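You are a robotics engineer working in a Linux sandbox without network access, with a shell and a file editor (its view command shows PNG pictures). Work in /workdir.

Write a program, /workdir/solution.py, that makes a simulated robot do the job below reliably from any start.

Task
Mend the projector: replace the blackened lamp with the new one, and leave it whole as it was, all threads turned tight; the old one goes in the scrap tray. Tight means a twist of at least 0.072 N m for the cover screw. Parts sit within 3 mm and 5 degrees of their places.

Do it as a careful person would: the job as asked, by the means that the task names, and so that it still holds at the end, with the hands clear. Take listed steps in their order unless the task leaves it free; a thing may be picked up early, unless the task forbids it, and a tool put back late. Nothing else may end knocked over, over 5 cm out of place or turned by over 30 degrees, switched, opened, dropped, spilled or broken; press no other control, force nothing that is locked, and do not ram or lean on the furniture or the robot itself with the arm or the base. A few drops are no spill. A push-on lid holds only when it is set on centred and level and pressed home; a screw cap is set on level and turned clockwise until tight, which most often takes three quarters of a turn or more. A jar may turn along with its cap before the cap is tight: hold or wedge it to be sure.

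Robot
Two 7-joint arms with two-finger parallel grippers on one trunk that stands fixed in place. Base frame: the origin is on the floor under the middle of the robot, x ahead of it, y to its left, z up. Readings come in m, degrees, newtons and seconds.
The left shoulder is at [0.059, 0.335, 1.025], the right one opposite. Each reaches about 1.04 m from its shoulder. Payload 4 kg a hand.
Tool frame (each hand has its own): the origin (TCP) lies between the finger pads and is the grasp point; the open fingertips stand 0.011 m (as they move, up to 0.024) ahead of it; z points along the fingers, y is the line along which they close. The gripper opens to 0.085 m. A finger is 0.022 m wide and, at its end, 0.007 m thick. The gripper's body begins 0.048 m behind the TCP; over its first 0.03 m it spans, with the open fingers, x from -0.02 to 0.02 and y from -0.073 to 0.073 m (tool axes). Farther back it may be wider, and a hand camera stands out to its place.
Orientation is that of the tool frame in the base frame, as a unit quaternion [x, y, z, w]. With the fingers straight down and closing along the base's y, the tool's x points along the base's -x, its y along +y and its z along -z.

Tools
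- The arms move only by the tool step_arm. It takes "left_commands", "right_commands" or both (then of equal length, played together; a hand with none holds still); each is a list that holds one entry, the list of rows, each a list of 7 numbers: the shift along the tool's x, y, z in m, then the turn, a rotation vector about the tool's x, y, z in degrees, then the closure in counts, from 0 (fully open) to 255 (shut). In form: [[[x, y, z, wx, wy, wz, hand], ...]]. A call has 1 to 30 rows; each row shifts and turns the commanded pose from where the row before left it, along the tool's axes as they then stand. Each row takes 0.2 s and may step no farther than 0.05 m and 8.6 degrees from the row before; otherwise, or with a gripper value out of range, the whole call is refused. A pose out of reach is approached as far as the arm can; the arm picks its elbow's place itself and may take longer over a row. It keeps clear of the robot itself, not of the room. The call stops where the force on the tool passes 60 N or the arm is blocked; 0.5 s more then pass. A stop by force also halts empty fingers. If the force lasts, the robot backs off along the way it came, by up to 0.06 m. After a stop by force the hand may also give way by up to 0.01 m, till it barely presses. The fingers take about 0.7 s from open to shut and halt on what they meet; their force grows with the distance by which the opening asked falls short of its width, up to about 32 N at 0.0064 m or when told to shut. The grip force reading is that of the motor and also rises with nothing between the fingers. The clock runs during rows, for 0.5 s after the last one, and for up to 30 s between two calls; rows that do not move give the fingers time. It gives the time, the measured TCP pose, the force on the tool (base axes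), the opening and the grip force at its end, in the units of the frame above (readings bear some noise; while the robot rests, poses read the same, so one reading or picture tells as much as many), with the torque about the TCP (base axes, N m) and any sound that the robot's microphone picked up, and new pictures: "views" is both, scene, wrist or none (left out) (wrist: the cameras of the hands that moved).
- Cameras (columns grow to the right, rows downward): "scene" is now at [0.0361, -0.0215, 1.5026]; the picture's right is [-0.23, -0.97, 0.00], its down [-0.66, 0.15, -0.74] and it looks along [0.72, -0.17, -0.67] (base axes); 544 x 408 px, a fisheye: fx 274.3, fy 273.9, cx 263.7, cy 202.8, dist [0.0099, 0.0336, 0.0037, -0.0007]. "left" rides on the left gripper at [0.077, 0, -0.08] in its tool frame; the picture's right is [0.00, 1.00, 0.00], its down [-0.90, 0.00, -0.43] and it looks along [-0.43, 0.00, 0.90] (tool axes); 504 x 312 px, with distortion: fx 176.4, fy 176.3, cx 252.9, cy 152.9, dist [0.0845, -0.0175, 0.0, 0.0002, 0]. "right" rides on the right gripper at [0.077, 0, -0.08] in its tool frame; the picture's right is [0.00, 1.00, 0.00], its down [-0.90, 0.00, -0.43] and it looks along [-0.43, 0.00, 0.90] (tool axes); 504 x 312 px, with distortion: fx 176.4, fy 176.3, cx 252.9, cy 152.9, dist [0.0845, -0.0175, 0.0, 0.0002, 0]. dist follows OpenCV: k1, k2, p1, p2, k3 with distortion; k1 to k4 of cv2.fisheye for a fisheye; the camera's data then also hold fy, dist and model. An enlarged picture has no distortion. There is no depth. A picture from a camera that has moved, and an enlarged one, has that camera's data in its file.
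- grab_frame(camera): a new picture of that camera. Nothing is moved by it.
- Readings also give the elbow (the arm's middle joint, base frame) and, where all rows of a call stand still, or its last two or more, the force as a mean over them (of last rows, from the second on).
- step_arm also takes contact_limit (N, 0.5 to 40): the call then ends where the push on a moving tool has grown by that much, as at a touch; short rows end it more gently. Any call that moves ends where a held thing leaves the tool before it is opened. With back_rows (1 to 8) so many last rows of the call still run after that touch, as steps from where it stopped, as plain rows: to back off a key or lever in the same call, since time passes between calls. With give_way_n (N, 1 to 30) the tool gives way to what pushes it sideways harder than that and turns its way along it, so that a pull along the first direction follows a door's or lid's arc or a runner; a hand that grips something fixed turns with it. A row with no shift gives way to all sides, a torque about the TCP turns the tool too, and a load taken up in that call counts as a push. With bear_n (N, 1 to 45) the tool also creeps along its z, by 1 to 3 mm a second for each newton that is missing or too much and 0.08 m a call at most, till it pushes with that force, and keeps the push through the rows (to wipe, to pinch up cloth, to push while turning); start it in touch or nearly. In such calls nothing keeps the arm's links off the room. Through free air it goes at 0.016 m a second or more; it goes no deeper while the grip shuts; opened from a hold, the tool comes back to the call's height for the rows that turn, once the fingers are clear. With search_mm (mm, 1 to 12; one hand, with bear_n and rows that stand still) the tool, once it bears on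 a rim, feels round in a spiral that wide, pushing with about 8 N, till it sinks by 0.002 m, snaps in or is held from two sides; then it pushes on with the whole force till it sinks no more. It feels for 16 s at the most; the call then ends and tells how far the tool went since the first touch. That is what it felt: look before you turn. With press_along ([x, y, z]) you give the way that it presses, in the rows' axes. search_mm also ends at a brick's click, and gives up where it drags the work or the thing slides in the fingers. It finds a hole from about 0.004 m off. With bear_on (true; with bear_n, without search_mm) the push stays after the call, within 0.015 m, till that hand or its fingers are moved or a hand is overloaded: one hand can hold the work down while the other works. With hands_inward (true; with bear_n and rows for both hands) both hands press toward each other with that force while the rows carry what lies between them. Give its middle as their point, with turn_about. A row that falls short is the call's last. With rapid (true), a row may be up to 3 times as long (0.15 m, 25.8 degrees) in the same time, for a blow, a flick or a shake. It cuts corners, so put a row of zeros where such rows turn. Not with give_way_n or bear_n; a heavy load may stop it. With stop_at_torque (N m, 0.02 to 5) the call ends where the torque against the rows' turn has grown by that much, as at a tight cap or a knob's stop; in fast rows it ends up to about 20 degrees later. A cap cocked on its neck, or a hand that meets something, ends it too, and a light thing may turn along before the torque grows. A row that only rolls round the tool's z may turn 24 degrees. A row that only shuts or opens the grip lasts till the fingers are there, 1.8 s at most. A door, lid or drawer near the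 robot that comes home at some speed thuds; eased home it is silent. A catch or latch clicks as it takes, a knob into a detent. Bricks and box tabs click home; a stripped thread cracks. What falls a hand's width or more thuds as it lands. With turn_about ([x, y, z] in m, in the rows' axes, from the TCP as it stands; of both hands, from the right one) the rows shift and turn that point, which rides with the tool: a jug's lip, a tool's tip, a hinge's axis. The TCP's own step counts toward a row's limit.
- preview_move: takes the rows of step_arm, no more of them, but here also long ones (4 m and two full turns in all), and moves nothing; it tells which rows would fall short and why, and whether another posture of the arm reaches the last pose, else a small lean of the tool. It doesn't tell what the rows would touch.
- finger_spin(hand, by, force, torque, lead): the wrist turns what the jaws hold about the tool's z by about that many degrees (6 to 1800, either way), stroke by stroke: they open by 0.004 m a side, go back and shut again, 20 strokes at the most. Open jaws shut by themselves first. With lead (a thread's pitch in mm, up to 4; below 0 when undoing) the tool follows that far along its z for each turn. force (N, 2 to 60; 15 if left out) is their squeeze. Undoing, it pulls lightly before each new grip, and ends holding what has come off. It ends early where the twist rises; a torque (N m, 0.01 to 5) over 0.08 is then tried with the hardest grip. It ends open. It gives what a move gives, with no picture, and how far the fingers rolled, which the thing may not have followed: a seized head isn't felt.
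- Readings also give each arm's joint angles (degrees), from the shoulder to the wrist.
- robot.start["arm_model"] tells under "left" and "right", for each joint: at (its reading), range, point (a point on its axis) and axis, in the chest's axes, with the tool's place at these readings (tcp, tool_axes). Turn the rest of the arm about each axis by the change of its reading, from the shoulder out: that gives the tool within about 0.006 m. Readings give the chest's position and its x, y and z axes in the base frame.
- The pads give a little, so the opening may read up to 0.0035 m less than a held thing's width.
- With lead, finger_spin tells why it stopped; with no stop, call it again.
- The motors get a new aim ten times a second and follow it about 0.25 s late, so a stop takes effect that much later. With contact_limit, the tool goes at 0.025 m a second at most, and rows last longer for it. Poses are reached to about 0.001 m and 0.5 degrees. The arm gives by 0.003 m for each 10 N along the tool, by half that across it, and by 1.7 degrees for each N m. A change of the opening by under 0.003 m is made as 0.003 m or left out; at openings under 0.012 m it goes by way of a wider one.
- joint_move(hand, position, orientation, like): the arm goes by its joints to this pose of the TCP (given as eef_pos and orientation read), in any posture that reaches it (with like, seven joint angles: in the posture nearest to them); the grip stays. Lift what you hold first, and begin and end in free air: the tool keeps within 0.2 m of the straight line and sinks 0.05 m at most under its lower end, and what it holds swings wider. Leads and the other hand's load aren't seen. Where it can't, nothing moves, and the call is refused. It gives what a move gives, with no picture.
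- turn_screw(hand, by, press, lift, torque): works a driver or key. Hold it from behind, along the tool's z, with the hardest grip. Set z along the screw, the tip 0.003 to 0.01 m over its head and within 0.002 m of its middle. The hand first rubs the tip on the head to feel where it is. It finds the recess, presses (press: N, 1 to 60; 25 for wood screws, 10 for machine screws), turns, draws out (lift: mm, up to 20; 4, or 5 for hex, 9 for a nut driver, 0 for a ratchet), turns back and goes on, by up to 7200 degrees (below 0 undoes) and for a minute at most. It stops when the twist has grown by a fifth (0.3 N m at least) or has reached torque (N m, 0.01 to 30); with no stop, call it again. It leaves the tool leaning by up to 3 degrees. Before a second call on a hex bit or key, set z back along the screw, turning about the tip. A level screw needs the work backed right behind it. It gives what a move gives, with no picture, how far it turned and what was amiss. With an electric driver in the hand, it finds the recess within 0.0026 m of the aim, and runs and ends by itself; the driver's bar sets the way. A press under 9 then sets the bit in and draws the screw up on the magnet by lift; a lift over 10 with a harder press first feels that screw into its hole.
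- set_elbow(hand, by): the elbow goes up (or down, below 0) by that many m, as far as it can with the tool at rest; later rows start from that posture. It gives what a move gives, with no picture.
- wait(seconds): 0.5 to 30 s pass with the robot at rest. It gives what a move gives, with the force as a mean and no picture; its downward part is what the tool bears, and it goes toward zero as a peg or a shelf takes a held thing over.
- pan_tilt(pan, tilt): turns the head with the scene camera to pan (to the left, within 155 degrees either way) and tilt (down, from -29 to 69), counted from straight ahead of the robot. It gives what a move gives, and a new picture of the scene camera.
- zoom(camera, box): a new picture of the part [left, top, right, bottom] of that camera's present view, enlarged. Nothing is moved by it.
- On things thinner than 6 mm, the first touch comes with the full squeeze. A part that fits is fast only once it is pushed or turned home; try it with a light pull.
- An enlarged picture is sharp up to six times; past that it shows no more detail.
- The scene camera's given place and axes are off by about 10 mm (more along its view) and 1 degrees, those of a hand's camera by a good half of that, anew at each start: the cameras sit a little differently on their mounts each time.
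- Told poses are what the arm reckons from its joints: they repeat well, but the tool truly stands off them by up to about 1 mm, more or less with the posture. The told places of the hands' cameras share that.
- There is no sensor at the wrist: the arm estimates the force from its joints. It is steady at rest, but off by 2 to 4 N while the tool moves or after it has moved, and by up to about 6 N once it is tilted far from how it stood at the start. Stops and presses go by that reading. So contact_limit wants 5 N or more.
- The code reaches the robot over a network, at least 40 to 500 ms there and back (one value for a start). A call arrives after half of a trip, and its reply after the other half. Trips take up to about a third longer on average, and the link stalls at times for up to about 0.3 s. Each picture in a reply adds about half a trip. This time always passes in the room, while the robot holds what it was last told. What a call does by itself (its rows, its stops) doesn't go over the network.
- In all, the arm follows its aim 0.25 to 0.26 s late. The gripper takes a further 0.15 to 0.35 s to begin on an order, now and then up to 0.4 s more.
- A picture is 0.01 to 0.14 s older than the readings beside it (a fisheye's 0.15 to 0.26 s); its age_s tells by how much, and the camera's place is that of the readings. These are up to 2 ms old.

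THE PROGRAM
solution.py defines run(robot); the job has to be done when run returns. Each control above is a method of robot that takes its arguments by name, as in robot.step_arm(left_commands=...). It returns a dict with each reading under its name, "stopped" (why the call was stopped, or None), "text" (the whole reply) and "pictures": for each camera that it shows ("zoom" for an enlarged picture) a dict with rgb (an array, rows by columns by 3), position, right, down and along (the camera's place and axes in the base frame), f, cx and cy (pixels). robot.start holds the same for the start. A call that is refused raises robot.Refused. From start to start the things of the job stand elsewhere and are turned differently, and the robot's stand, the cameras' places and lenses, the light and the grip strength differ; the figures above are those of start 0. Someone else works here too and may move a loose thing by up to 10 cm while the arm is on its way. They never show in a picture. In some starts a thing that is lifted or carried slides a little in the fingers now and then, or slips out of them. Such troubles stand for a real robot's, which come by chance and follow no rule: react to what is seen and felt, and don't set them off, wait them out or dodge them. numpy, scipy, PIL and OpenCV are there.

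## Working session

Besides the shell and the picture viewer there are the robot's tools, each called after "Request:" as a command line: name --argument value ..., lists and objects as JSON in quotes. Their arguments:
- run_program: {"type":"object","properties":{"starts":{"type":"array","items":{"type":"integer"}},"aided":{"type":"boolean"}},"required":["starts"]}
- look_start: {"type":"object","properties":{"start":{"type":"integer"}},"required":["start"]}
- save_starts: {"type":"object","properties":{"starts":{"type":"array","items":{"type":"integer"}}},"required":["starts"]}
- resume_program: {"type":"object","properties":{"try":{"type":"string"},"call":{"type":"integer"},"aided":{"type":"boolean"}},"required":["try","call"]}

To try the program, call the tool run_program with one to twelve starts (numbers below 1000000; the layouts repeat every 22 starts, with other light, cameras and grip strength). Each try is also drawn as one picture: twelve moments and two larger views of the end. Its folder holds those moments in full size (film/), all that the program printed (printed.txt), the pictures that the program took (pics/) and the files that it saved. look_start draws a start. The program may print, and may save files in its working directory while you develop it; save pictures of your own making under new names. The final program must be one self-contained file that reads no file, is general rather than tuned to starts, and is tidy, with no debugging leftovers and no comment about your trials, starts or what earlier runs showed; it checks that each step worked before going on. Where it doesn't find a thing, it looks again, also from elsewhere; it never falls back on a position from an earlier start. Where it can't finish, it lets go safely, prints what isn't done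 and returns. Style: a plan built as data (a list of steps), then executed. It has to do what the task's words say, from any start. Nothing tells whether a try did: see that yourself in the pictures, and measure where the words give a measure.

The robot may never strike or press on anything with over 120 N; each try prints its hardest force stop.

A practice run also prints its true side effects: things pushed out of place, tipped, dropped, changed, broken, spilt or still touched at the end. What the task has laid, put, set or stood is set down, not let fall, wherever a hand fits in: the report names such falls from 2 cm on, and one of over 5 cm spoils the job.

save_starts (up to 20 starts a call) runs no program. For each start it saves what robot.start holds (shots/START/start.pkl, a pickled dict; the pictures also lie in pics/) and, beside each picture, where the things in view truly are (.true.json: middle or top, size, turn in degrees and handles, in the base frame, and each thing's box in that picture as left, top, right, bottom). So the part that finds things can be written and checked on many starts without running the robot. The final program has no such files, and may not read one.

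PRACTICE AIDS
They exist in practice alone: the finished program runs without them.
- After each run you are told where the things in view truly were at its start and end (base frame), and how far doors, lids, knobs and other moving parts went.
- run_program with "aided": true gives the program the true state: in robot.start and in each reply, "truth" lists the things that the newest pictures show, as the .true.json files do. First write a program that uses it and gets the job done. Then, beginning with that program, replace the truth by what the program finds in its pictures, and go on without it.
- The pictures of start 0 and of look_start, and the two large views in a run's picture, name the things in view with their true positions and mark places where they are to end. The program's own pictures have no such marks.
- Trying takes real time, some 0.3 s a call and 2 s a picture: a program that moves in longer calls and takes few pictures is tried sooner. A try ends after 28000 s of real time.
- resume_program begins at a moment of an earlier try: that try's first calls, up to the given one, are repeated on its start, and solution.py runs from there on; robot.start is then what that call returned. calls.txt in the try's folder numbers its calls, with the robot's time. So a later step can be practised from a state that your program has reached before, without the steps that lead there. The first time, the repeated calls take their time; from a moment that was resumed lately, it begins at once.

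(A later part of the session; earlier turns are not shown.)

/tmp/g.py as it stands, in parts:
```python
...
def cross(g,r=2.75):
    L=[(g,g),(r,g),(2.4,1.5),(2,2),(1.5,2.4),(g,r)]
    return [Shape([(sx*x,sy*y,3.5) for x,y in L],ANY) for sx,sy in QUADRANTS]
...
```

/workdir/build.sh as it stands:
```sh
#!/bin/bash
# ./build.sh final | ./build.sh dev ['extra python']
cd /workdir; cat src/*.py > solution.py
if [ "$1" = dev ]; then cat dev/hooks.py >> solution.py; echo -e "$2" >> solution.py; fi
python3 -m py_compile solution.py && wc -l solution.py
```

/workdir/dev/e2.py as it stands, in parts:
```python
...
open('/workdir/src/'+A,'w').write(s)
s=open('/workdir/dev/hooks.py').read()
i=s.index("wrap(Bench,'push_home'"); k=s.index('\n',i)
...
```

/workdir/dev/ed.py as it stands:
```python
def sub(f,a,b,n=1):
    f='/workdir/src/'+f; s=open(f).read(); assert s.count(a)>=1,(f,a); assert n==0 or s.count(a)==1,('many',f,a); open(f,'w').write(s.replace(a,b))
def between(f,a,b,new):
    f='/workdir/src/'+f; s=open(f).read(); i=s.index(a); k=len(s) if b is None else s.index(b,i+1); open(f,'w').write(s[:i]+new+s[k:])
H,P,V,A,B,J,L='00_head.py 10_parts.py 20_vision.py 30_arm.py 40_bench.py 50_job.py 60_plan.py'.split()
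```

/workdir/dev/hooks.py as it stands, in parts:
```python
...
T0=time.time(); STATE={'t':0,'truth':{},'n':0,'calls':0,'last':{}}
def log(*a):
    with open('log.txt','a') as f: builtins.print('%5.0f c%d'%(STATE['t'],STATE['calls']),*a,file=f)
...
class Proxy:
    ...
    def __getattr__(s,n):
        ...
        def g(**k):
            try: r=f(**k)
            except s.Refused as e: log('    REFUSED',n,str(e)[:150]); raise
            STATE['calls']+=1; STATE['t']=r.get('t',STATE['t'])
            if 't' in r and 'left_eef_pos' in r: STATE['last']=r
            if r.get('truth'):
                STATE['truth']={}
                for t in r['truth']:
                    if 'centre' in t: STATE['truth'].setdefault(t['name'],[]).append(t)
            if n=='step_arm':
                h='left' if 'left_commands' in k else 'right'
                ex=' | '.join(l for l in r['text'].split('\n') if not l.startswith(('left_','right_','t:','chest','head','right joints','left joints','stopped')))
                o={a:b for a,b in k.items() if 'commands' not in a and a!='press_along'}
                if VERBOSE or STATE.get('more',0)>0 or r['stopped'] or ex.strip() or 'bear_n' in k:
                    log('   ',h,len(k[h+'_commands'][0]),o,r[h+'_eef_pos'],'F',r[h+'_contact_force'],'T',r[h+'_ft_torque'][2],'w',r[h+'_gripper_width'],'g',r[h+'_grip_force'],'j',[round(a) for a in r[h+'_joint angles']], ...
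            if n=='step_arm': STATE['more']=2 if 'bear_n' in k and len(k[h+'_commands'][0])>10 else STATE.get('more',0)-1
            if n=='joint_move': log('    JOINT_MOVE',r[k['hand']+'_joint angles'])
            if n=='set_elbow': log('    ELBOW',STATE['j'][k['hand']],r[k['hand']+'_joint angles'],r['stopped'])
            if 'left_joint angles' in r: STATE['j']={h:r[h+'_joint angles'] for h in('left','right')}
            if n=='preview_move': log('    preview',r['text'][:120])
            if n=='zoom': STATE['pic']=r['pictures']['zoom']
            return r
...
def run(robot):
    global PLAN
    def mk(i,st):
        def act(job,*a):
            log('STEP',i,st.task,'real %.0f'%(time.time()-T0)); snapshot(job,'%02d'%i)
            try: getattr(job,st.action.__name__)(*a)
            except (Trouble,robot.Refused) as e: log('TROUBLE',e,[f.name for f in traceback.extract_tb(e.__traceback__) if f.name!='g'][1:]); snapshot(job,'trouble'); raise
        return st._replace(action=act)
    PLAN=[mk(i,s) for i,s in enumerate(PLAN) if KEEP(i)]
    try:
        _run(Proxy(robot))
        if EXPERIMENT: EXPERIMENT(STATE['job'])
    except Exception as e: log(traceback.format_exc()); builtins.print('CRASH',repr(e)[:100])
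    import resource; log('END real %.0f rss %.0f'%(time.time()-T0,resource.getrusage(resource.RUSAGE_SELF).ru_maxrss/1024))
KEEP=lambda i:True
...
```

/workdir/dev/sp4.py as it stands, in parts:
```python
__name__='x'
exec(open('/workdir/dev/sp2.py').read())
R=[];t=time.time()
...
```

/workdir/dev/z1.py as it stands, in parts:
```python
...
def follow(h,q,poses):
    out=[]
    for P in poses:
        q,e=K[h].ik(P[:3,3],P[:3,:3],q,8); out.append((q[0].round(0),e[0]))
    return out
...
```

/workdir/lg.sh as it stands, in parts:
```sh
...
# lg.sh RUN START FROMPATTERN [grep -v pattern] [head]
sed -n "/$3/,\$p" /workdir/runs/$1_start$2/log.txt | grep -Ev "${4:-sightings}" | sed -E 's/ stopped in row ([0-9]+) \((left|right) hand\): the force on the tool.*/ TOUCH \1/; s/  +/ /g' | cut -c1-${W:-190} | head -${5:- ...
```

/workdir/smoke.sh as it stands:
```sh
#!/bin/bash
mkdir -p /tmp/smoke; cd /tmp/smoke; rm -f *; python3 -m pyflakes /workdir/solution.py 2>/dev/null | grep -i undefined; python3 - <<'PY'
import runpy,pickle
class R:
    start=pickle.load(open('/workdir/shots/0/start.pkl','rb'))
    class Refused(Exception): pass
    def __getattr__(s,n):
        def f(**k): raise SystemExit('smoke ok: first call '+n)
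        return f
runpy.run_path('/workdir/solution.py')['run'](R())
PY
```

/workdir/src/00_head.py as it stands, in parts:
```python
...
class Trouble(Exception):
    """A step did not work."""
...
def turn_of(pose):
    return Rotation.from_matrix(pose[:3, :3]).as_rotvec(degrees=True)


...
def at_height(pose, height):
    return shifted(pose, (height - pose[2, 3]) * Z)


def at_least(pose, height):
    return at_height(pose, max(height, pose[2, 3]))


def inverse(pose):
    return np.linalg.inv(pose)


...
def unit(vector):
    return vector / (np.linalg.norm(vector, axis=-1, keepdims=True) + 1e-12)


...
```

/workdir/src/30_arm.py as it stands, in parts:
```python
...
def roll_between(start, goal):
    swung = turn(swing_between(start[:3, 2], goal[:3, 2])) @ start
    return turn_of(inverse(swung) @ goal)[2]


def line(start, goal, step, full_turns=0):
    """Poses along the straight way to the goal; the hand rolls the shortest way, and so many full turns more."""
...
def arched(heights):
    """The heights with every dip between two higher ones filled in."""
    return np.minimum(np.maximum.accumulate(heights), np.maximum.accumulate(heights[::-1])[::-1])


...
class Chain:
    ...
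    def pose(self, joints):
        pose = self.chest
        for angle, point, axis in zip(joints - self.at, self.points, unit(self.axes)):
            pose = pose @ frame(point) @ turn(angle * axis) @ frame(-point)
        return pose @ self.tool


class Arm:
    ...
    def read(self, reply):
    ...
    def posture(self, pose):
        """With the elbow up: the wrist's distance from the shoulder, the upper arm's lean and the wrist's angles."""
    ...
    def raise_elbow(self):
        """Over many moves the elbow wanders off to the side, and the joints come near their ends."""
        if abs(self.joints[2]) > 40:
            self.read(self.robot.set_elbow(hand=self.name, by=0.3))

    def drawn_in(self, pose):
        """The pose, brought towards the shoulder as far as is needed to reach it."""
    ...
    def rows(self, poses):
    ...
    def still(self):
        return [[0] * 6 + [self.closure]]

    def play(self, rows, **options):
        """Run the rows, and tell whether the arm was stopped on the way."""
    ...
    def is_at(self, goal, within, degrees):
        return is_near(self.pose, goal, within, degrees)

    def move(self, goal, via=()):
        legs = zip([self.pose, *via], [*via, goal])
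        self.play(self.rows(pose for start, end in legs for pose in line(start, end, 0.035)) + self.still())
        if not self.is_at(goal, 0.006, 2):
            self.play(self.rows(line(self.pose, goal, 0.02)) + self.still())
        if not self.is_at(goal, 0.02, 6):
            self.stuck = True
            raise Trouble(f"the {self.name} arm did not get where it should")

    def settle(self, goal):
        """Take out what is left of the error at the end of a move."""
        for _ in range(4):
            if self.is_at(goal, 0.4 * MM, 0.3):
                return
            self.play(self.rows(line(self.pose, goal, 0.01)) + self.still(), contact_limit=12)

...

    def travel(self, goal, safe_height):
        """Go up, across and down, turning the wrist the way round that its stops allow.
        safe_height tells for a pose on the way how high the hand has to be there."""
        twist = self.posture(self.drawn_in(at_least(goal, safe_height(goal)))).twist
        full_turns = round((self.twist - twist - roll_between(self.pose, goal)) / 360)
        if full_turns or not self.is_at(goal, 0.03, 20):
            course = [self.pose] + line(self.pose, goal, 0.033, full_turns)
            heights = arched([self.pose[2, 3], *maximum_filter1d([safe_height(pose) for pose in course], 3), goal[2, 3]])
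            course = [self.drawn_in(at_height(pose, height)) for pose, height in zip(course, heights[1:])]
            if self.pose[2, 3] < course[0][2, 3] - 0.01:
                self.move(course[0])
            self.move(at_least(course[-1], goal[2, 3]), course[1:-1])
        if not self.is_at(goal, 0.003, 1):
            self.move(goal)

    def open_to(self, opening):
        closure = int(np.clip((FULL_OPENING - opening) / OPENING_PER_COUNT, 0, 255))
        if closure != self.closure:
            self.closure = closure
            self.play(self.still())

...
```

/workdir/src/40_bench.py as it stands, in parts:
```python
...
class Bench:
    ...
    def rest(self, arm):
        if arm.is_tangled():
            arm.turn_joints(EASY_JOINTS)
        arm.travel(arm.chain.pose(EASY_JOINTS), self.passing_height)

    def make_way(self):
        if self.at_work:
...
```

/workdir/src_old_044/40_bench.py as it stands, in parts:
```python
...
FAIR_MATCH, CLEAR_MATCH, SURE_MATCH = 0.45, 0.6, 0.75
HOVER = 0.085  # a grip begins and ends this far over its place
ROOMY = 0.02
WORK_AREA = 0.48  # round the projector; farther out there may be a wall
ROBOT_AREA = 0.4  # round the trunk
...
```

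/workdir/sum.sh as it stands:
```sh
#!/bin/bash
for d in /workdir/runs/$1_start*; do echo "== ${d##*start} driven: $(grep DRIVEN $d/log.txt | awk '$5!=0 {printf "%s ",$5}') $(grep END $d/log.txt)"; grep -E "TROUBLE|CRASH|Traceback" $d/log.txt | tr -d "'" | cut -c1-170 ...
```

```bash
cd /workdir; sed -n 40,41p runs/074_start120/log.txt; cat runs/074_start120/printed.txt | head; ls runs/074_start120 | grep -v "^v[0-9]\|snap"; grep -n "^11[3-7]\b" runs/074_start120/calls.txt | cut -c1-200; grep -l "leant on\|was blocked" runs/*/log.txt | tail -30
```

```text
  197 c115     left 20 {} [0.3417, 0.7623, 0.8533] F [0.8, -0.4, 0.7] T -0.09 w 0.0248 g 23.5 j [-115, 60, -70, 106, 49, 33, 26] stopped in row 19 (left hand): the arm was blocked (upper arm on somet the left upper arm leant on something, up to 35 N | stops so far: 1
  199 c116     left 4 {} [0.3246, 0.7746, 0.861] F [0.1, -3.2, -1.1] T 0.14 w 0.0248 g 23.7 j [-117, 60, -70, 103, 42, 37, 38] stopped in row 4 (left hand): the arm was blocked (upper arm on someth the left upper arm leant on something, up to 119 N | hardest press of base, trunk or arm so far: 112 N | stops so far: 2
The projector is mended.
calls.txt
film
film.png
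log.txt
pics
printed.txt
solution.py
113:113 190.3 s step_arm
114:114 190.5 s zoom
115:115 196.7 s step_arm
116:116 199.1 s step_arm
117:117 201.2 s step_arm
runs/037_start10/log.txt
runs/038_start25/log.txt
runs/038_start26/log.txt
runs/038_start42/log.txt
runs/040_start18/log.txt
runs/049_start10/log.txt
runs/074_start120/log.txt
```

View /workdir/runs/074_start120/film.png

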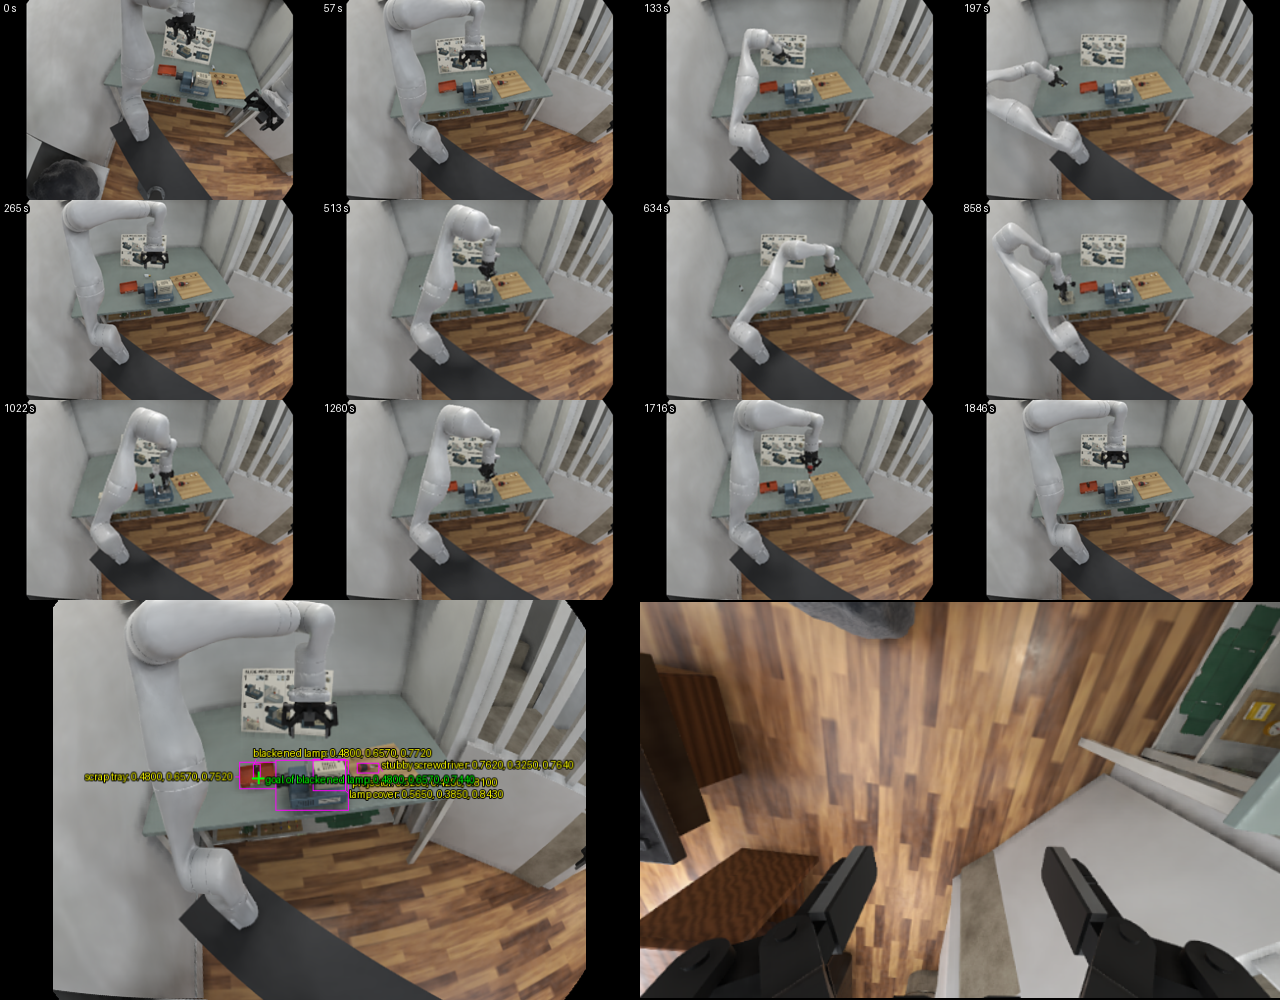

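```bash
cd /workdir; grep -h " {} " runs/0[5-7]*/log.txt | grep -o "stopped in row.*" | sed -E 's/[0-9]+/N/g; s/left|right/X/g' | cut -c1-110 | sort | uniq -c | sort -rn | head; echo; grep -h ELBOW runs/07[124]*/log.txt | awk '{gsub(/[\[\],]/,""); print $6}' | sort -n | awk '{a[NR]=$1} END {print NR, a[1],a[int(NR*.02)],a[int(NR*.1)],a[int(NR*.5)],a[int(NR*.9)],a[int(NR*.98)],a[NR]}'; for f in 037_start10 038_start25 038_start26 038_start42 040_start18 049_start10; do echo $f; grep -m1 "leant on\|was blocked" runs/$f/log.txt | cut -c1-300; done
```

```text
     30 stopped in row N (X hand): the held thing X the tool; the comma 
     25 stopped in row N (X hand): the held thing X the tool; the comman 
      6 stopped in row N (X hand): the held thing X the tool; the comma heard: thud
      3 stopped in row N (X hand): the held thing X the tool; the comm heard: thud
      2 stopped in row N (X hand): the held thing X the tool; the comman heard: thud
      2 stopped in row N (X hand): the held thing X the tool; the comm 
      1 stopped in row N (X hand): the force on the tool passed its limit a stops so far: N, the hardest at N N
      1 stopped in row N (X hand): the arm was blocked (upper arm on someth the X upper arm leant on something, up to 
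      1 stopped in row N (X hand): the arm was blocked (upper arm on somet the X upper arm leant on something, up to N

187 -80.7 -74.4 -52.6 42.3 59.5 64.2 78.1
037_start10
  176 c164     left 4 {'bear_n': 6} [0.5138, 0.4349, 0.9496] F [-2.0, -1.4, -1.5] T 0.11 w 0.0168 g 0.0 j [-46, 35, -2, 146, -124, 69, -8] stopped in row 4 (left hand): the arm was blocked; the commanded pose  left hand out of reach, approached as far as the arm can: row 4 (row 4: joint 4 at its end
038_start25
   21 c27     left 10 {} [0.5361, 0.6587, 1.1051] F [-1.0, -9.2, 1.3] T 0.56 w 0.0849 g 0.1 j [-21, 18, 18, 81, -6, 56, -4] stopped in row 10 (left hand): the arm was blocked (hand on something  stops so far: 1
038_start26
   27 c27     left 10 {} [0.5354, 0.6599, 1.1044] F [0.8, -5.6, -0.1] T 0.17 w 0.0853 g 0.0 j [-20, 18, 20, 81, -7, 55, -3] stopped in row 10 (left hand): the arm was blocked (hand on something  stops so far: 1
038_start42
   30 c27     left 10 {} [0.5852, 0.5458, 1.1102] F [4.6, -9.2, 0.1] T 0.4 w 0.0852 g 0.2 j [-19, 16, 7, 81, -6, 57, -6] stopped in row 8 (left hand): the arm was blocked (hand on something o stops so far: 1
040_start18
  316 c186     right 2 {} [0.4486, 0.3889, 0.9732] F [-0.2, 0.3, -1.3] T 0.03 w 0.0851 g 0.0 j [44, 56, -25, 47, -4, 46, 39] stopped in row 2 (right hand): the arm was blocked (hand on the other  stops so far: 1
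049_start10
 1041 c589     left 20 {} [0.6512, 0.7605, 0.9579] F [0.6, -3.4, -13.5] T 0.0 w 0.054 g 31.8 j [-46, 46, 3, 65, -40, 51, 68] stopped in row 20 (left hand): the arm was blocked; the commanded pose stops so far: 1
```

```bash
cd /workdir; grep -B6 -A8 "did not get the screw" runs/074_start109/log.txt | cut -c1-200; for s in 101 106 109; do grep -B5 -A6 "does not slide" runs/074_start$s/log.txt | cut -c1-230; echo; done
```

```text
 1311 c641   seat cover v108 [0.98 0.97 0.35] err [-0.  -0.5  0.4] yaw -102.7/-103.0 tilt 0.0/0
 1311 c641 STEP 16 put the first screw back and run it in real 1333
 1311 c641   plan pair of pegs cost 2.8 right [ 0.749  -0.2015  0.7867] tilt 20 posture [ 0.641 60.297 21.504 50.871 68.541]
 1327 c646   examine right pair of pegs v109 score 0.70 [ 0.7503 -0.2234  0.7604] d 0.15 err [-0.6  0.7  0.4] yaw -85.7/-86.0
 1327 c647   head v110 score 0.92 off [ 1.7 -1.4  0. ] true [([0.7, 0.3, 0.4], -23.0, 0)]
 1339 c653     right 26 {'contact_limit': 6} [0.7509, -0.2018, 0.7904] F [0.2, -0.2, 1.2] T -0.12 w 0.0 g 12.7 j [-2, 61, -12, 59, -7, 50, 61] stopped in row 11 (right hand): the force on the tool cha
 1350 c660 TROUBLE the fingers did not get the screw ['run_screw_in', 'move_screw', 'take_screw']
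 1358 c664 STEP 16 put the first screw back and run it in real 1363
 1358 c664   plan pair of pegs cost 2.8 right [ 0.7504 -0.202   0.7867] tilt 20 posture [ 0.642 60.492 21.435 51.131 68.474]
 1363 c667   examine right pair of pegs v111 score 0.68 [ 0.7523 -0.2248  0.7604] d 0.15 err [-0.5  0.3  0.4] yaw -85.6/-86.0
 1363 c668   head v112 score 0.93 off [ 0.2 -1.1  0. ] true [([0.2, 0.3, 0.4], -28.0, 0)]
 1376 c675     right 26 {'contact_limit': 6} [0.7531, -0.205, 0.79] F [-0.1, 1.1, 2.2] T 0.08 w 0.0 g 18.6 j [-2, 61, -13, 58, -7, 51, 61] stopped in row 10 (right hand): the force on the tool changed
 1388 c683   pinched w 0.0087 g 21.4 right [ 0.753  -0.2051  0.7994] tilt 20 posture [ 0.645 59.831 20.84  52.849 67.788]
 1388 c683   plan projector cost 0.9 right [ 0.6046 -0.0047  0.9131] tilt 20 posture [ 0.598 42.569 19.722 55.137 63.696]
 1394 c687   examine right projector v113 score 0.98 [0.5982 0.0336 0.8076] d 0.23 err [ 0.3 -1.3  0.4] yaw -102.8/-103.0 tilt 0.0/0
   99 c73   examine left pair of pegs v018 score 0.88 [ 0.7362 -0.2249  0.7565] d 0.25 err [-1.1 -2.1 -3.5] yaw -89.4/-89.0
   99 c73 STEP 2 slide the projector within reach real 211
   99 c73   plan projector cost 3.8 left [0.7131 0.0848 0.8684] tilt 15 posture [  0.674  57.726  14.242  68.274 -66.548]
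  105 c77   examine left projector v019 score 0.99 [0.7138 0.0833 0.8067] d 0.24 err [-0.3  0.3 -0.5] yaw -77.2/-77.0 tilt 0.0/0
  130 c91   examine left projector v020 score 0.99 [0.6128 0.0461 0.8071] d 0.24 err [ 0.2  0.3 -0.1] yaw -83.6/-84.0 tilt 0.0/0
  130 c91 TROUBLE the projector does not slide ['bring_projector_near', 'slide_projector']
  134 c93 STEP 2 slide the projector within reach real 249
  134 c93   plan projector cost 1.4 left [0.6128 0.0461 0.8692] tilt 0 posture [  0.643  51.527   0.     69.901 -56.047]
  136 c96   examine left projector v021 score 0.99 [0.6126 0.0464 0.8068] d 0.23 err [-0.   0.5 -0.4] yaw -83.6/-84.0 tilt 0.0/0
  156 c110   examine left projector v022 score 0.98 [0.6079 0.0423 0.807 ] d 0.23 err [-0.7  0.5 -0.2] yaw -84.6/-84.0 tilt 0.0/0
  156 c110 STEP 3 stand the new lamp within reach real 271
  156 c110 STEP 4 break the cover screws loose real 272

  100 c72 STEP 2 slide the projector within reach real 208
  100 c72   plan projector cost 1.4 left [0.6007 0.0867 0.8697] tilt 0 posture [  0.616  47.428   0.     65.49  -54.573]
  106 c76   examine left projector v019 score 0.99 [0.6008 0.0868 0.8072] d 0.24 err [0.7 1.3 0. ] yaw -79.3/-79.0 tilt 0.0/0
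  123 c87     left 9 {'contact_limit': 10} [0.5816, 0.0672, 0.8784] F [1.6, 1.6, -0.9] T -0.01 w 0.0706 g 1.8 j [27, 45, 0, 70, 0, 65, 52] stopped in row 4 (left hand): the force on the tool changed by as much 
  126 c90   examine left projector v020 score 0.99 [0.5885 0.0747 0.8073] d 0.24 err [0.2 1.3 0.1] yaw -80.0/-80.0 tilt 0.0/0
  126 c90 TROUBLE the projector does not slide ['bring_projector_near', 'slide_projector']
  129 c92 STEP 2 slide the projector within reach real 234
  129 c92 STEP 3 stand the new lamp within reach real 234
  133 c95   spots v021 144 [(0.57, 0.59), (0.61, 0.61), (0.65, 0.6), (0.69, 0.6), (0.57, 0.55), (0.61, 0.57), (0.63, -0.23), (0.57, 0.51), (0.65, 0.56), (0.61, -0.26), (0.67, -0.23), (0.62, -0.19)]
  135 c97   spots v022 156 [(0.57, 0.59), (0.61, 0.61), (0.65, 0.6), (0.69, 0.6), (0.57, 0.55), (0.61, 0.57), (0.63, -0.23), (0.57, 0.51), (0.65, 0.56), (0.6, -0.26), (0.67, -0.23), (0.61, -0.19), (0.59, -0.16)]
  135 c97   plan new lamp cost 0.9 left [ 0.8255 -0.0306  0.7688] tilt 45 posture [ 0.667 71.959 55.319 31.935 79.694]
  147 c100   examine left new lamp v023 score 0.79 [ 0.8052 -0.031   0.7527] d 0.21 err [0.7 0.6 0.7] yaw 3.3/93.0 tilt 90.0/90

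  128 c74   examine left pair of pegs v018 score 0.88 [ 0.7511 -0.2223  0.7564] d 0.25 err [-0.8 -2.2 -3.6] yaw -86.4/-86.0
  128 c74 STEP 2 slide the projector within reach real 199
  128 c74   plan projector cost 4.0 left [0.697  0.078  0.8692] tilt 5 posture [  0.699  61.924   4.978  80.789 -80.115]
  136 c78   examine left projector v019 score 0.99 [0.6973 0.0784 0.8067] d 0.24 err [-0.2  0.1 -0.5] yaw -99.2/-99.0 tilt 0.0/0
  165 c92   examine left projector v020 score 0.99 [0.6074 0.0357 0.8069] d 0.25 err [ 0.   0.  -0.3] yaw -101.3/-101.0 tilt 0.0/0
  165 c92 TROUBLE the projector does not slide ['bring_projector_near', 'slide_projector']
  169 c94 STEP 2 slide the projector within reach real 235
  169 c94   plan projector cost 1.4 left [0.6074 0.0357 0.869 ] tilt 0 posture [  0.643  51.563   0.     69.903 -72.634]
  172 c97   examine left projector v021 score 0.99 [0.6072 0.036  0.8066] d 0.24 err [-0.1  0.4 -0.6] yaw -101.3/-101.0 tilt 0.0/0
  197 c111   examine left projector v022 score 0.99 [0.5976 0.0356 0.8068] d 0.24 err [-0.4  0.7 -0.4] yaw -102.7/-103.0 tilt 0.0/0
  197 c111 STEP 3 stand the new lamp within reach real 261
  197 c111 STEP 4 break the cover screws loose real 262
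```

```bash
cd /workdir; python3 - <<'EOF'
import sys; sys.path.insert(0,'/workdir/dev')
from ed import *
between(A,'    def move(self, goal, via=()):','    def settle(self','''    def follow(self, poses):
        """Go through the poses on straight lines, in what should be free air."""
        legs = zip([self.pose, *poses], poses)
        if self.play(self.rows(pose for start, end in legs for pose in line(start, end, 0.035)) + self.still()):
            self.raise_elbow()
            self.stuck = True
            raise Trouble(f"the {self.name} arm has met something")

    def move(self, goal):
        self.follow([goal])
        if not self.is_at(goal, 0.006, 2):
            self.follow([goal])
        if not self.is_at(goal, 0.02, 6):
            self.stuck = True
            raise Trouble(f"the {self.name} arm did not get where it should")

''')
between(A,'    def travel(self, goal, safe_height):','    def open_to(self','''    def travel(self, goal, safe_height):
        """Go up, across and down, turning the wrist the way round that its stops allow.
        safe_height tells for a pose on the way how high the hand has to be there."""
        twist = self.posture(self.drawn_in(at_least(goal, safe_height(goal)))).twist
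        full_turns = round((self.twist - twist - roll_between(self.pose, goal)) / 360)
        if full_turns or not self.is_at(goal, 0.03, 20):
            course = [self.pose] + line(self.pose, goal, 0.033, full_turns)
            turning = (len(course) - 1) * np.linalg.norm(turn_of(inverse(course[0]) @ course[1]))
            least = maximum_filter1d([safe_height(pose) for pose in course], 3)
            heights = arched([self.pose[2, 3], *least, goal[2, 3]])[1:]
            course = [self.drawn_in(at_height(pose, height)) for pose, height in zip(course, heights)]
            if self.pose[2, 3] < course[0][2, 3] - 0.01:
                self.move(course[0])
            for stage in np.array_split(course[1:], 1 + int(turning / LONGEST_TURN)):
                self.follow(stage)
                self.raise_elbow()
        if not self.is_at(goal, 0.003, 1):
            self.move(goal)

''')
sub(A,'''        """Over many moves the elbow wanders off to the side, and the joints come near their ends."""
        if abs(self.joints[2]) > 40:''','''        """As the hand turns, the elbow wanders off to the side, where there may be a wall."""
        if abs(self.joints[2]) > 30:''')
sub(A,'HOVER = 0.085  # a grip begins and ends this far over its place\n','HOVER = 0.085  # a grip begins and ends this far over its place\nLONGEST_TURN = 65  # of the hand, before the elbow is looked after\n')
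sub(B,'''self.passing_height)
        arm.raise_elbow()
''','''self.passing_height)
''')
EOF
grep -n "\.move(.*, *\[" src/*.py; grep -n "via" src/*.py; grep -n "def go" -A8 src/40_bench.py
```

```text
71:    def go(self, arm, pose):
72-        """One arm works at a time: the other one first goes out of its way."""
73-        if self.at_work is not arm or arm.is_tangled():
74-            self.make_way()
75-        self.at_work = arm
76-        arm.travel(pose, partial(self.carrying_height, arm, self.obstacles()) if arm.held else self.passing_height)
77-
78-    def passing_height(self, pose):
79-        return max(pose[2, 3], self.table + 0.25)
```

```bash
cd /workdir; grep -h -A1 "held thing" runs/0[5-7]*/log.txt | grep -v "held thing\|^--" | awk '{print $3,$4,$5,$6,$7}' | sort | uniq -c | sort -rn | head -8
python3 - <<'EOF'
p='/workdir/dev/hooks.py'; s=open(p).read()
s=s.replace("""            if n=='preview_move':""","""            if n=='step_arm' and h+'_elbow' in r:
                sh=np.array([.059,.335*(1 if h=='left' else -1),1.025]); w=np.array(r[h+'_eef_pos'])-.3095*Rotation.from_quat(r[h+'_orientation']).as_matrix()[:,2]-sh
                off=float((np.array(r[h+'_elbow'])-sh)@unit(np.cross(Z,w)))*np.sign(sh[1]); STATE['elb']=max(STATE.get('elb',0),off); STATE['ely']=max(STATE.get('ely',0),r[h+'_elbow'][1]*np.sign(sh[1]))
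            if n=='preview_move':""")
s=s.replace("log('END real %.0f rss %.0f'%(time.time()-T0,","log('END elbow out %.2f y %.2f real %.0f rss %.0f'%(STATE.get('elb',0),STATE.get('ely',0),time.time()-T0,")
open(p,'w').write(s)
s=open('/workdir/sum.sh').read().replace('TROUBLE|CRASH|Traceback','TROUBLE|CRASH|Traceback|was blocked|passed its limit'); open('/workdir/sum.sh','w').write(s)
EOF
./build.sh dev; ./smoke.sh; rm -rf src_old_076; cp -r src src_old_076
```

```text
     14 TROUBLE the screwdriver slipped out
      7 TROUBLE the cover screw slipped
      3 left 26 {'contact_limit': 6} [0.5321,
      3 left 26 {'contact_limit': 6} [0.5316,
      3 left 26 {'contact_limit': 6} [0.5313,
      2 left 26 {'contact_limit': 6} [0.574,
      2 left 26 {'contact_limit': 6} [0.5318,
      2 TROUBLE the heat shield slipped
2365 solution.py
smoke ok: first call step_arm
```

```bash
cd /workdir; grep -A1 "held thing" runs/0[67]*/log.txt | grep -B1 "contact_limit': 6} .*changed" | grep "held thing" | cut -c1-260 | head -8
```

```text
runs/063_start3/log.txt: 1541 c873     right 10 {} [0.6218, -0.0521, 0.9117] F [-0.2, 0.6, -0.9] T -0.01 w 0.0 g 35.5 j [41, 53, 37, 55, -29, 80, -16] stopped in row 8 (right hand): the held thing left the tool; the comma 
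runs/063_start3/log.txt: 1585 c899     right 12 {} [0.6226, -0.0529, 0.9116] F [-0.4, 0.0, 0.1] T -0.07 w 0.0 g 34.8 j [32, 50, 14, 54, -11, 77, 13] stopped in row 6 (right hand): the held thing left the tool; the comma 
runs/063_start3/log.txt: 1636 c935     right 10 {} [0.6219, -0.0515, 0.9114] F [-1.0, 0.6, -0.5] T 0.07 w 0.0 g 35.1 j [15, 53, -29, 53, 23, 78, 76] stopped in row 3 (right hand): the held thing left the tool; the comma 
runs/063_start3/log.txt: 1674 c960     right 12 {} [0.6225, -0.0518, 0.9116] F [-1.6, -0.3, -0.5] T 0.05 w 0.0 g 34.5 j [16, 53, -27, 53, 22, 78, 73] stopped in row 3 (right hand): the held thing left the tool; the comma 
runs/063_start6/log.txt: 1197 c678     left 12 {} [0.6675, 0.0447, 0.9121] F [0.2, 1.1, 3.1] T -0.13 w 0.0 g 35.5 j [24, 58, -2, 37, 2, 85, -52] stopped in row 4 (left hand): the held thing left the tool; the comman 
runs/063_start6/log.txt: 1302 c746     left 12 {} [0.6669, 0.0445, 0.9118] F [1.3, 1.2, 2.7] T -0.19 w 0.0 g 34.8 j [26, 58, 4, 37, -3, 85, -73] stopped in row 3 (left hand): the held thing left the tool; the comman 
runs/071_start0/log.txt: 1376 c675     right 10 {} [0.6662, -0.0391, 0.9108] F [-1.0, 3.4, 1.5] T -0.06 w 0.0 g 22.5 j [19, 60, -24, 35, 20, 87, 97] stopped in row 2 (right hand): the held thing left the tool; the comma 
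runs/071_start0/log.txt: 1518 c746     right 10 {} [0.6658, -0.0375, 0.9109] F [-0.6, 2.0, 2.2] T -0.07 w 0.0 g 22.0 j [19, 60, -24, 36, 20, 86, 100] stopped in row 2 (right hand): the held thing left the tool; the comma 
```

Request:
run_program --starts '[112,113,114,115,116,117,142,119,121,122,123,124]' --aided true

```text
start 112: the program ran to its end; ended at 1849 s after 1124 calls; force stops 0; side effects: none; picture: runs/076_start112/film.png
truly, at the start (base frame, m): projector middle [0.596, 0.149, 0.81], turned -76.0 degrees; lamp middle [0.843, -0.049, 0.752], turned -90.0 degrees; lamp cover middle [0.611, 0.091, 0.843], turned -76.0 degrees; cover screw middle [0.587, 0.123, 0.882], turned -76.0 degrees; scrap tray top [0.671, 0.38, 0.744], turned -122.0 degrees; stubby screwdriver middle [0.655, -0.109, 0.764], turned -89.0 degrees; projector board middle [0.651, -0.169, 0.75], turned -89.0 degrees
truly, at the end (base frame, m): projector middle [0.583, 0.125, 0.81], turned -78.0 degrees; lamp cover middle [0.596, 0.067, 0.843], turned -78.0 degrees; blackened lamp middle [0.671, 0.38, 0.772], turned -108.0 degrees; scrap tray top [0.671, 0.38, 0.744], turned -122.0 degrees; scrap tray middle [0.671, 0.38, 0.752], turned -122.0 degrees; projector board middle [0.651, -0.169, 0.75], turned -89.0 degrees
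The projector is mended.

start 113: the program ran to its end; ended at 1875 s after 1039 calls; force stops 0; side effects: none; picture: runs/076_start113/film.png
truly, at the start (base frame, m): projector middle [0.655, 0.04, 0.81], turned -117.0 degrees; lamp middle [0.842, -0.182, 0.776], turned -92.0 degrees; lamp cover middle [0.628, -0.013, 0.843], turned -117.0 degrees; scrap tray top [0.715, 0.288, 0.744], turned -92.0 degrees
truly, at the end (base frame, m): projector middle [0.651, 0.034, 0.81], turned -119.0 degrees; lamp cover middle [0.623, -0.017, 0.843], turned -119.0 degrees; blackened lamp middle [0.715, 0.287, 0.772], turned -93.0 degrees; scrap tray top [0.715, 0.288, 0.744], turned -92.0 degrees; scrap tray middle [0.715, 0.288, 0.752], turned -92.0 degrees; projector board middle [0.722, -0.263, 0.75], turned -92.0 degrees; stubby screwdriver middle [0.726, -0.203, 0.765], turned -93.0 degrees
The projector is mended.

start 114: the program ran to its end; ended at 1859 s after 1025 calls; force stops 0; side effects: none; picture: runs/076_start114/film.png
truly, at the start (base frame, m): projector middle [0.641, 0.046, 0.81], turned -86.0 degrees; lamp middle [0.822, -0.138, 0.776], turned -8.0 degrees; lamp cover middle [0.645, -0.014, 0.843], turned -86.0 degrees; scrap tray top [0.769, 0.275, 0.744], turned -98.0 degrees
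truly, at the end (base frame, m): projector middle [0.64, 0.046, 0.81], turned -86.0 degrees; lamp cover middle [0.645, -0.014, 0.843], turned -86.0 degrees; blackened lamp middle [0.77, 0.275, 0.772], turned -53.0 degrees; scrap tray top [0.769, 0.275, 0.744], turned -98.0 degrees; projector board middle [0.726, -0.26, 0.75], turned -84.0 degrees; stubby screwdriver middle [0.725, -0.197, 0.764], turned -86.0 degrees; scrap tray middle [0.769, 0.275, 0.752], turned -98.0 degrees
The projector is mended.

start 115: the program ran to its end; ended at 1880 s after 1189 calls; force stops 0; side effects: none; picture: runs/076_start115/film.png
truly, at the start (base frame, m): projector middle [0.65, 0.033, 0.81], turned -100.0 degrees; lamp middle [0.803, -0.198, 0.776], turned 113.0 degrees; lamp cover middle [0.639, -0.025, 0.843], turned -100.0 degrees; scrap tray top [0.757, 0.266, 0.744], turned -86.0 degrees; stubby screwdriver middle [0.705, -0.19, 0.764], turned -91.0 degrees; projector board middle [0.699, -0.25, 0.75], turned -91.0 degrees
truly, at the end (base frame, m): projector middle [0.65, 0.033, 0.81], turned -100.0 degrees; lamp middle [0.639, -0.026, 0.835], turned -167.0 degrees; lamp cover middle [0.639, -0.026, 0.843], turned -101.0 degrees; blackened lamp middle [0.758, 0.266, 0.772], turned -56.0 degrees; scrap tray top [0.757, 0.266, 0.744], turned -86.0 degrees; projector board middle [0.7, -0.249, 0.75], turned -91.0 degrees; stubby screwdriver middle [0.702, -0.187, 0.765], turned -93.0 degrees; scrap tray middle [0.757, 0.266, 0.752], turned -86.0 degrees
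The projector is mended.

start 116: the program ran to its end; ended at 4109 s after 2569 calls; force stops 0; side effects: none; picture: runs/076_start116/film.png
truly, at the start (base frame, m): projector middle [0.696, 0.137, 0.81], turned -116.0 degrees; lamp middle [0.73, -0.056, 0.776], turned 50.0 degrees; lamp cover middle [0.67, 0.084, 0.843], turned -116.0 degrees; scrap tray top [0.724, 0.367, 0.744], turned -107.0 degrees
truly, at the end (base frame, m): projector middle [0.616, 0.093, 0.81], turned -118.0 degrees; lamp cover middle [0.589, 0.04, 0.843], turned -117.0 degrees; blackened lamp middle [0.725, 0.367, 0.772], turned -108.0 degrees; scrap tray top [0.724, 0.367, 0.744], turned -107.0 degrees; scrap tray middle [0.724, 0.367, 0.752], turned -107.0 degrees; projector board middle [0.68, -0.166, 0.75], turned -87.0 degrees
Could not put the first screw back and run it in: no hand can take the screw to its place.
Not done: put the first screw back and run it in; put the second screw back and run it in; tighten the cover s

start 117: the program ran to its end; ended at 1691 s after 1013 calls; force stops 0; side effects: none; picture: runs/076_start117/film.png
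truly, at the start (base frame, m): projector middle [0.618, 0.043, 0.81], turned -69.0 degrees; lamp middle [0.798, -0.164, 0.776], turned 41.0 degrees; lamp cover middle [0.64, -0.013, 0.843], turned -69.0 degrees; scrap tray top [0.684, 0.3, 0.744], turned -85.0 degrees; stubby screwdriver middle [0.684, -0.193, 0.764], turned -86.0 degrees; scrap tray middle [0.684, 0.3, 0.752], turned -85.0 degrees
truly, at the end (base frame, m): projector middle [0.618, 0.042, 0.81], turned -69.0 degrees; lamp middle [0.64, -0.013, 0.835], turned 137.0 degrees; lamp cover middle [0.64, -0.014, 0.843], turned -68.0 degrees; blackened lamp middle [0.685, 0.289, 0.772], turned 51.0 degrees; scrap tray top [0.684, 0.3, 0.744], turned -85.0 degrees; scrap tray middle [0.684, 0.3, 0.752], turned -85.0 degrees; projector board middle [0.684, -0.253, 0.75], turned -86.0 degrees; stubby screwdriver middle [0.687, -0.192, 0.764], turned -88.0 degrees
The projector is mended.

start 142: the program ran to its end; ended at 1746 s after 1101 calls; force stops 0; side effects: none; picture: runs/076_start142/film.png
truly, at the start (base frame, m): projector middle [0.523, 0.428, 0.81], turned -45.0 degrees; lamp middle [0.841, 0.478, 0.752], turned 145.0 degrees; lamp cover middle [0.565, 0.386, 0.843], turned -45.0 degrees; cover screw middle [0.529, 0.401, 0.882], turned -45.0 degrees; scrap tray top [0.48, 0.657, 0.744], turned -41.0 degrees; scrap tray middle [0.48, 0.657, 0.752], turned -41.0 degrees
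truly, at the end (base frame, m): projector middle [0.523, 0.428, 0.81], turned -45.0 degrees; lamp middle [0.566, 0.385, 0.835], turned 139.0 degrees; lamp cover middle [0.566, 0.385, 0.843], turned -45.0 degrees; cover screw middle [0.529, 0.401, 0.882], turned -135.0 degrees; blackened lamp middle [0.479, 0.658, 0.772], turned 131.0 degrees; scrap tray top [0.48, 0.657, 0.744], turned -41.0 degrees; scrap tray middle [0.48, 0.657, 0.752], turned -41.0 degrees; stubby screwdriver middle [0.762, 0.325, 0.764], turned -38.0 degrees
The projector is mended.

start 119: the program ran to its end; ended at 1666 s after 1048 calls; force stops 0; side effects: none; picture: runs/076_start119/film.png
truly, at the start (base frame, m): projector middle [0.6, 0.134, 0.81], turned -107.0 degrees; lamp middle [0.808, -0.055, 0.768], turned 116.0 degrees; lamp cover middle [0.583, 0.077, 0.843], turned -107.0 degrees; cover screw middle [0.579, 0.116, 0.882], turned -107.0 degrees; scrap tray top [0.689, 0.415, 0.744], turned -80.0 degrees; stubby screwdriver middle [0.67, -0.095, 0.764], turned -90.0 degrees; projector board middle [0.665, -0.155, 0.75], turned -90.0 degrees
truly, at the end (base frame, m): projector middle [0.579, 0.127, 0.81], turned -107.0 degrees; lamp middle [0.561, 0.071, 0.835], turned -171.0 degrees; lamp cover middle [0.561, 0.071, 0.843], turned -107.0 degrees; blackened lamp middle [0.689, 0.416, 0.772], turned 99.0 degrees; scrap tray top [0.689, 0.415, 0.744], turned -80.0 degrees; scrap tray middle [0.689, 0.415, 0.752], turned -80.0 degrees; projector board middle [0.667, -0.155, 0.75], turned -90.0 degrees
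The projector is mended.

start 121: the program ran to its end; ended at 1690 s after 1043 calls; force stops 0; side effects: none; picture: runs/076_start121/film.png
truly, at the start (base frame, m): projector middle [0.678, 0.087, 0.81], turned -100.0 degrees; lamp middle [0.764, -0.151, 0.776], turned 42.0 degrees; lamp cover middle [0.668, 0.029, 0.843], turned -100.0 degrees; scrap tray top [0.688, 0.319, 0.744], turned -112.0 degrees; stubby screwdriver middle [0.677, -0.144, 0.764], turned -92.0 degrees; projector board middle [0.67, -0.204, 0.75], turned -92.0 degrees
truly, at the end (base frame, m): projector middle [0.67, 0.085, 0.81], turned -99.0 degrees; lamp middle [0.66, 0.026, 0.835], turned 123.0 degrees; lamp cover middle [0.66, 0.025, 0.843], turned -99.0 degrees; cover screw middle [0.669, -0.012, 0.882], turned -102.0 degrees; cover screw middle [0.651, 0.064, 0.882], turned -93.0 degrees; blackened lamp middle [0.687, 0.318, 0.772], turned -111.0 degrees; scrap tray top [0.688, 0.319, 0.744], turned -112.0 degrees; scrap tray middle [0.688, 0.319, 0.752], turned -112.0 degrees; projector board middle [0.67, -0.203, 0.75], turned -92.0 degrees; stubby screwdriver middle [0.68, -0.142, 0.764], turned -93.0 degrees
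The projector is mended.

start 122: the program ran to its end; ended at 2313 s after 1258 calls; force stops 0; side effects: pj shield on the floor; picture: runs/076_start122/film.png
truly, at the start (base frame, m): projector middle [0.611, 0.038, 0.81], turned -105.0 degrees; lamp middle [0.743, -0.15, 0.776], turned 43.0 degrees; lamp cover middle [0.595, -0.019, 0.843], turned -105.0 degrees; scrap tray top [0.682, 0.273, 0.744], turned -80.0 degrees; stubby screwdriver middle [0.676, -0.213, 0.764], turned -84.0 degrees
truly, at the end (base frame, m): projector middle [0.61, 0.038, 0.81], turned -105.0 degrees; lamp middle [0.595, -0.019, 0.835], turned 13.0 degrees; heat shield middle [0.272, 0.122, 0.033], turned -111.0 degrees; lamp cover middle [0.57, 0.46, 0.781], turned -106.0 degrees; cover screw middle [0.767, -0.312, 0.759], turned -39.0 degrees; cover screw middle [0.771, -0.356, 0.759], turned -30.0 degrees; blackened lamp middle [0.684, 0.261, 0.772], turned 99.0 degrees; scrap tray top [0.682, 0.273, 0.744], turned -80.0 degrees; scrap tray middle [0.682, 0.273, 0.752], turned -80.0 degrees; projector board middle [0.679, -0.269, 0.75], turned -85.0 degrees; stubby screwdriver middle [0.68, -0.207, 0.764], turned -86.0 degrees
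Could not put the heat shield back: no hand can take the heat shield to its place.
Not done: put the heat shield back; put the cover back; put the first screw back and run it in; put the second

start 123: the program ran to its end; ended at 2181 s after 1122 calls; force stops 0; side effects: none; picture: runs/076_start123/film.png
truly, at the start (base frame, m): projector middle [0.701, 0.141, 0.81], turned -77.0 degrees; lamp middle [0.594, -0.043, 0.776], turned 70.0 degrees; lamp cover middle [0.714, 0.083, 0.843], turned -77.0 degrees; scrap tray top [0.724, 0.378, 0.744], turned -110.0 degrees; stubby screwdriver middle [0.655, -0.092, 0.764], turned -89.0 degrees; projector board middle [0.651, -0.152, 0.75], turned -89.0 degrees
truly, at the end (base frame, m): projector middle [0.688, 0.137, 0.81], turned -74.0 degrees; lamp middle [0.704, 0.08, 0.835], turned 101.0 degrees; lamp cover middle [0.705, 0.08, 0.843], turned -75.0 degrees; cover screw middle [0.728, 0.049, 0.882], turned -148.0 degrees; cover screw middle [0.68, 0.111, 0.882], turned 168.0 degrees; blackened lamp middle [0.724, 0.377, 0.772], turned -110.0 degrees; scrap tray top [0.724, 0.378, 0.744], turned -110.0 degrees; scrap tray middle [0.724, 0.378, 0.752], turned -110.0 degrees; projector board middle [0.651, -0.152, 0.75], turned -89.0 degrees
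The projector is mended.

start 124: the program ran to its end; ended at 1661 s after 1045 calls; force stops 0; side effects: none; picture: runs/076_start124/film.png
truly, at the start (base frame, m): projector middle [0.637, 0.033, 0.81], turned -89.0 degrees; lamp middle [0.808, -0.184, 0.776], turned -91.0 degrees; lamp cover middle [0.638, -0.027, 0.843], turned -89.0 degrees; cover screw middle [0.622, 0.009, 0.882], turned -89.0 degrees; scrap tray top [0.748, 0.271, 0.744], turned -94.0 degrees; stubby screwdriver middle [0.728, -0.212, 0.764], turned -91.0 degrees; projector board middle [0.722, -0.272, 0.75], turned -91.0 degrees
truly, at the end (base frame, m): projector middle [0.637, 0.032, 0.81], turned -89.0 degrees; lamp cover middle [0.639, -0.027, 0.843], turned -89.0 degrees; blackened lamp middle [0.748, 0.271, 0.772], turned -49.0 degrees; scrap tray top [0.748, 0.271, 0.744], turned -94.0 degrees; projector board middle [0.724, -0.272, 0.75], turned -91.0 degrees; scrap tray middle [0.748, 0.271, 0.752], turned -94.0 degrees; stubby screwdriver middle [0.73, -0.21, 0.764], turned -93.0 degrees
The projector is mended.
```

```bash
cd /workdir; ./sum.sh 076 | cut -c1-175
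```

```text
== 112 driven: 36 37 -40 -40   1849 c1124 END elbow out 0.19 y 0.51 real 1940 rss 297
== 113 driven: 37 35 -41 -41   1875 c1039 END elbow out 0.14 y 0.52 real 1881 rss 306
== 114 driven: 36 38 -39 -40   1859 c1025 END elbow out 0.12 y 0.52 real 1995 rss 295
 1393 c773 TROUBLE the cover screw slipped out of the fingers [run_screw_in, move_screw, insert_screw, td, touch_down, feel_to, pl, play, read]
== 115 driven: 37 36 -40 -40   1880 c1189 END elbow out 0.13 y 0.51 real 1985 rss 284
 1175 c748 TROUBLE the cover screw slipped out of the fingers [run_screw_in, move_screw, insert_screw, ap, approach, go, travel, follow, pl, play, read]
== 116 driven: 36 37   4109 c2569 END elbow out 0.18 y 0.45 real 3200 rss 301
 1230 c680 TROUBLE the cover screw slipped out of the fingers [run_screw_in, move_screw, insert_screw, ap, approach, go, travel, follow, pl, play, read]
 1555 c893 TROUBLE the fingertips do not come down at the screw [run_screw_in, move_screw, take_screw]
 2454 c1470 TROUBLE found no cover screw [run_screw_in, move_screw, take_screw, ap, approach, confirm, search]
 3022 c1858 TROUBLE no hand can take the screw to its place [run_screw_in, move_screw, take_screw, ap, approach, p, plan, cheapest]
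 3823 c2378 TROUBLE found no cover screw [run_screw_in, move_screw, take_screw, ap, approach, confirm, search]
 4100 c2565 TROUBLE no hand can take the screw to its place [run_screw_in, move_screw, take_screw, ap, approach, p, plan, cheapest]
== 117 driven: 39 36 -39 -41   1691 c1013 END elbow out 0.13 y 0.50 real 1795 rss 301
== 119 driven: 41 38 -39 -40   1666 c1048 END elbow out 0.20 y 0.48 real 1796 rss 293
== 121 driven: 37 37 -39 -40   1690 c1043 END elbow out 0.16 y 0.49 real 1790 rss 295
 1032 c649 TROUBLE the cover screw slipped out of the fingers [run_screw_in, move_screw, insert_screw, td, touch_down, feel_to, pl, play, read]
== 122 driven: 36 37   2312 c1258 END elbow out 0.15 y 0.54 real 2010 rss 302
  970 c489 TROUBLE the heat shield slipped out of the fingers [set_aside, carry, put, go, travel, raise_elbow, read]
 1520 c796 TROUBLE the fingers did not get the heat shield [fit_part, stand_ready, move_to_free_spot, carry, take, seize]
 1588 c836 TROUBLE the fingers did not get the heat shield [fit_part, stand_ready, move_to_free_spot, carry, take, seize]
 1651 c872 TROUBLE the fingers did not get the heat shield [fit_part, stand_ready, move_to_free_spot, carry, take, seize]
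 2010 c1084 TROUBLE found no heat shield [fit_part, stand_ready, move_to_free_spot, carry, take, seize, ap, approach, confirm, search]
 2298 c1250 TROUBLE no hand can take the heat shield to its place [fit_part, stand_ready, move_to_free_spot, carry, take, seize, ap, approach, p, plan, cheapest]
 2312 c1258 TROUBLE no hand can take the heat shield to its place [fit_part, stand_ready, move_to_free_spot, carry, take, seize, ap, approach, p, plan, cheapest]
== 123 driven: 35 36 -39 -40   2181 c1122 END elbow out 0.20 y 0.57 real 2111 rss 300
 1632 c840 TROUBLE the cover screw slipped out of the fingers [run_screw_in, move_screw, insert_screw, td, touch_down, feel_to, pl, play, read]
 2138 c1100 TROUBLE the projector does not slide [slide_projector_back, slide_projector]
== 124 driven: 37 36 -41 -40   1661 c1045 END elbow out 0.12 y 0.55 real 1772 rss 284
  993 c629 TROUBLE the fingers did not get the screw [run_screw_in, move_screw, take_screw]
 1248 c790 TROUBLE the cover screw slipped out of the fingers [run_screw_in, move_screw, insert_screw, td, touch_down, feel_to, pl, play, read]
== 142 driven: 35 35 -41 -39   1746 c1101 END elbow out 0.23 y 0.66 real 1866 rss 280
```

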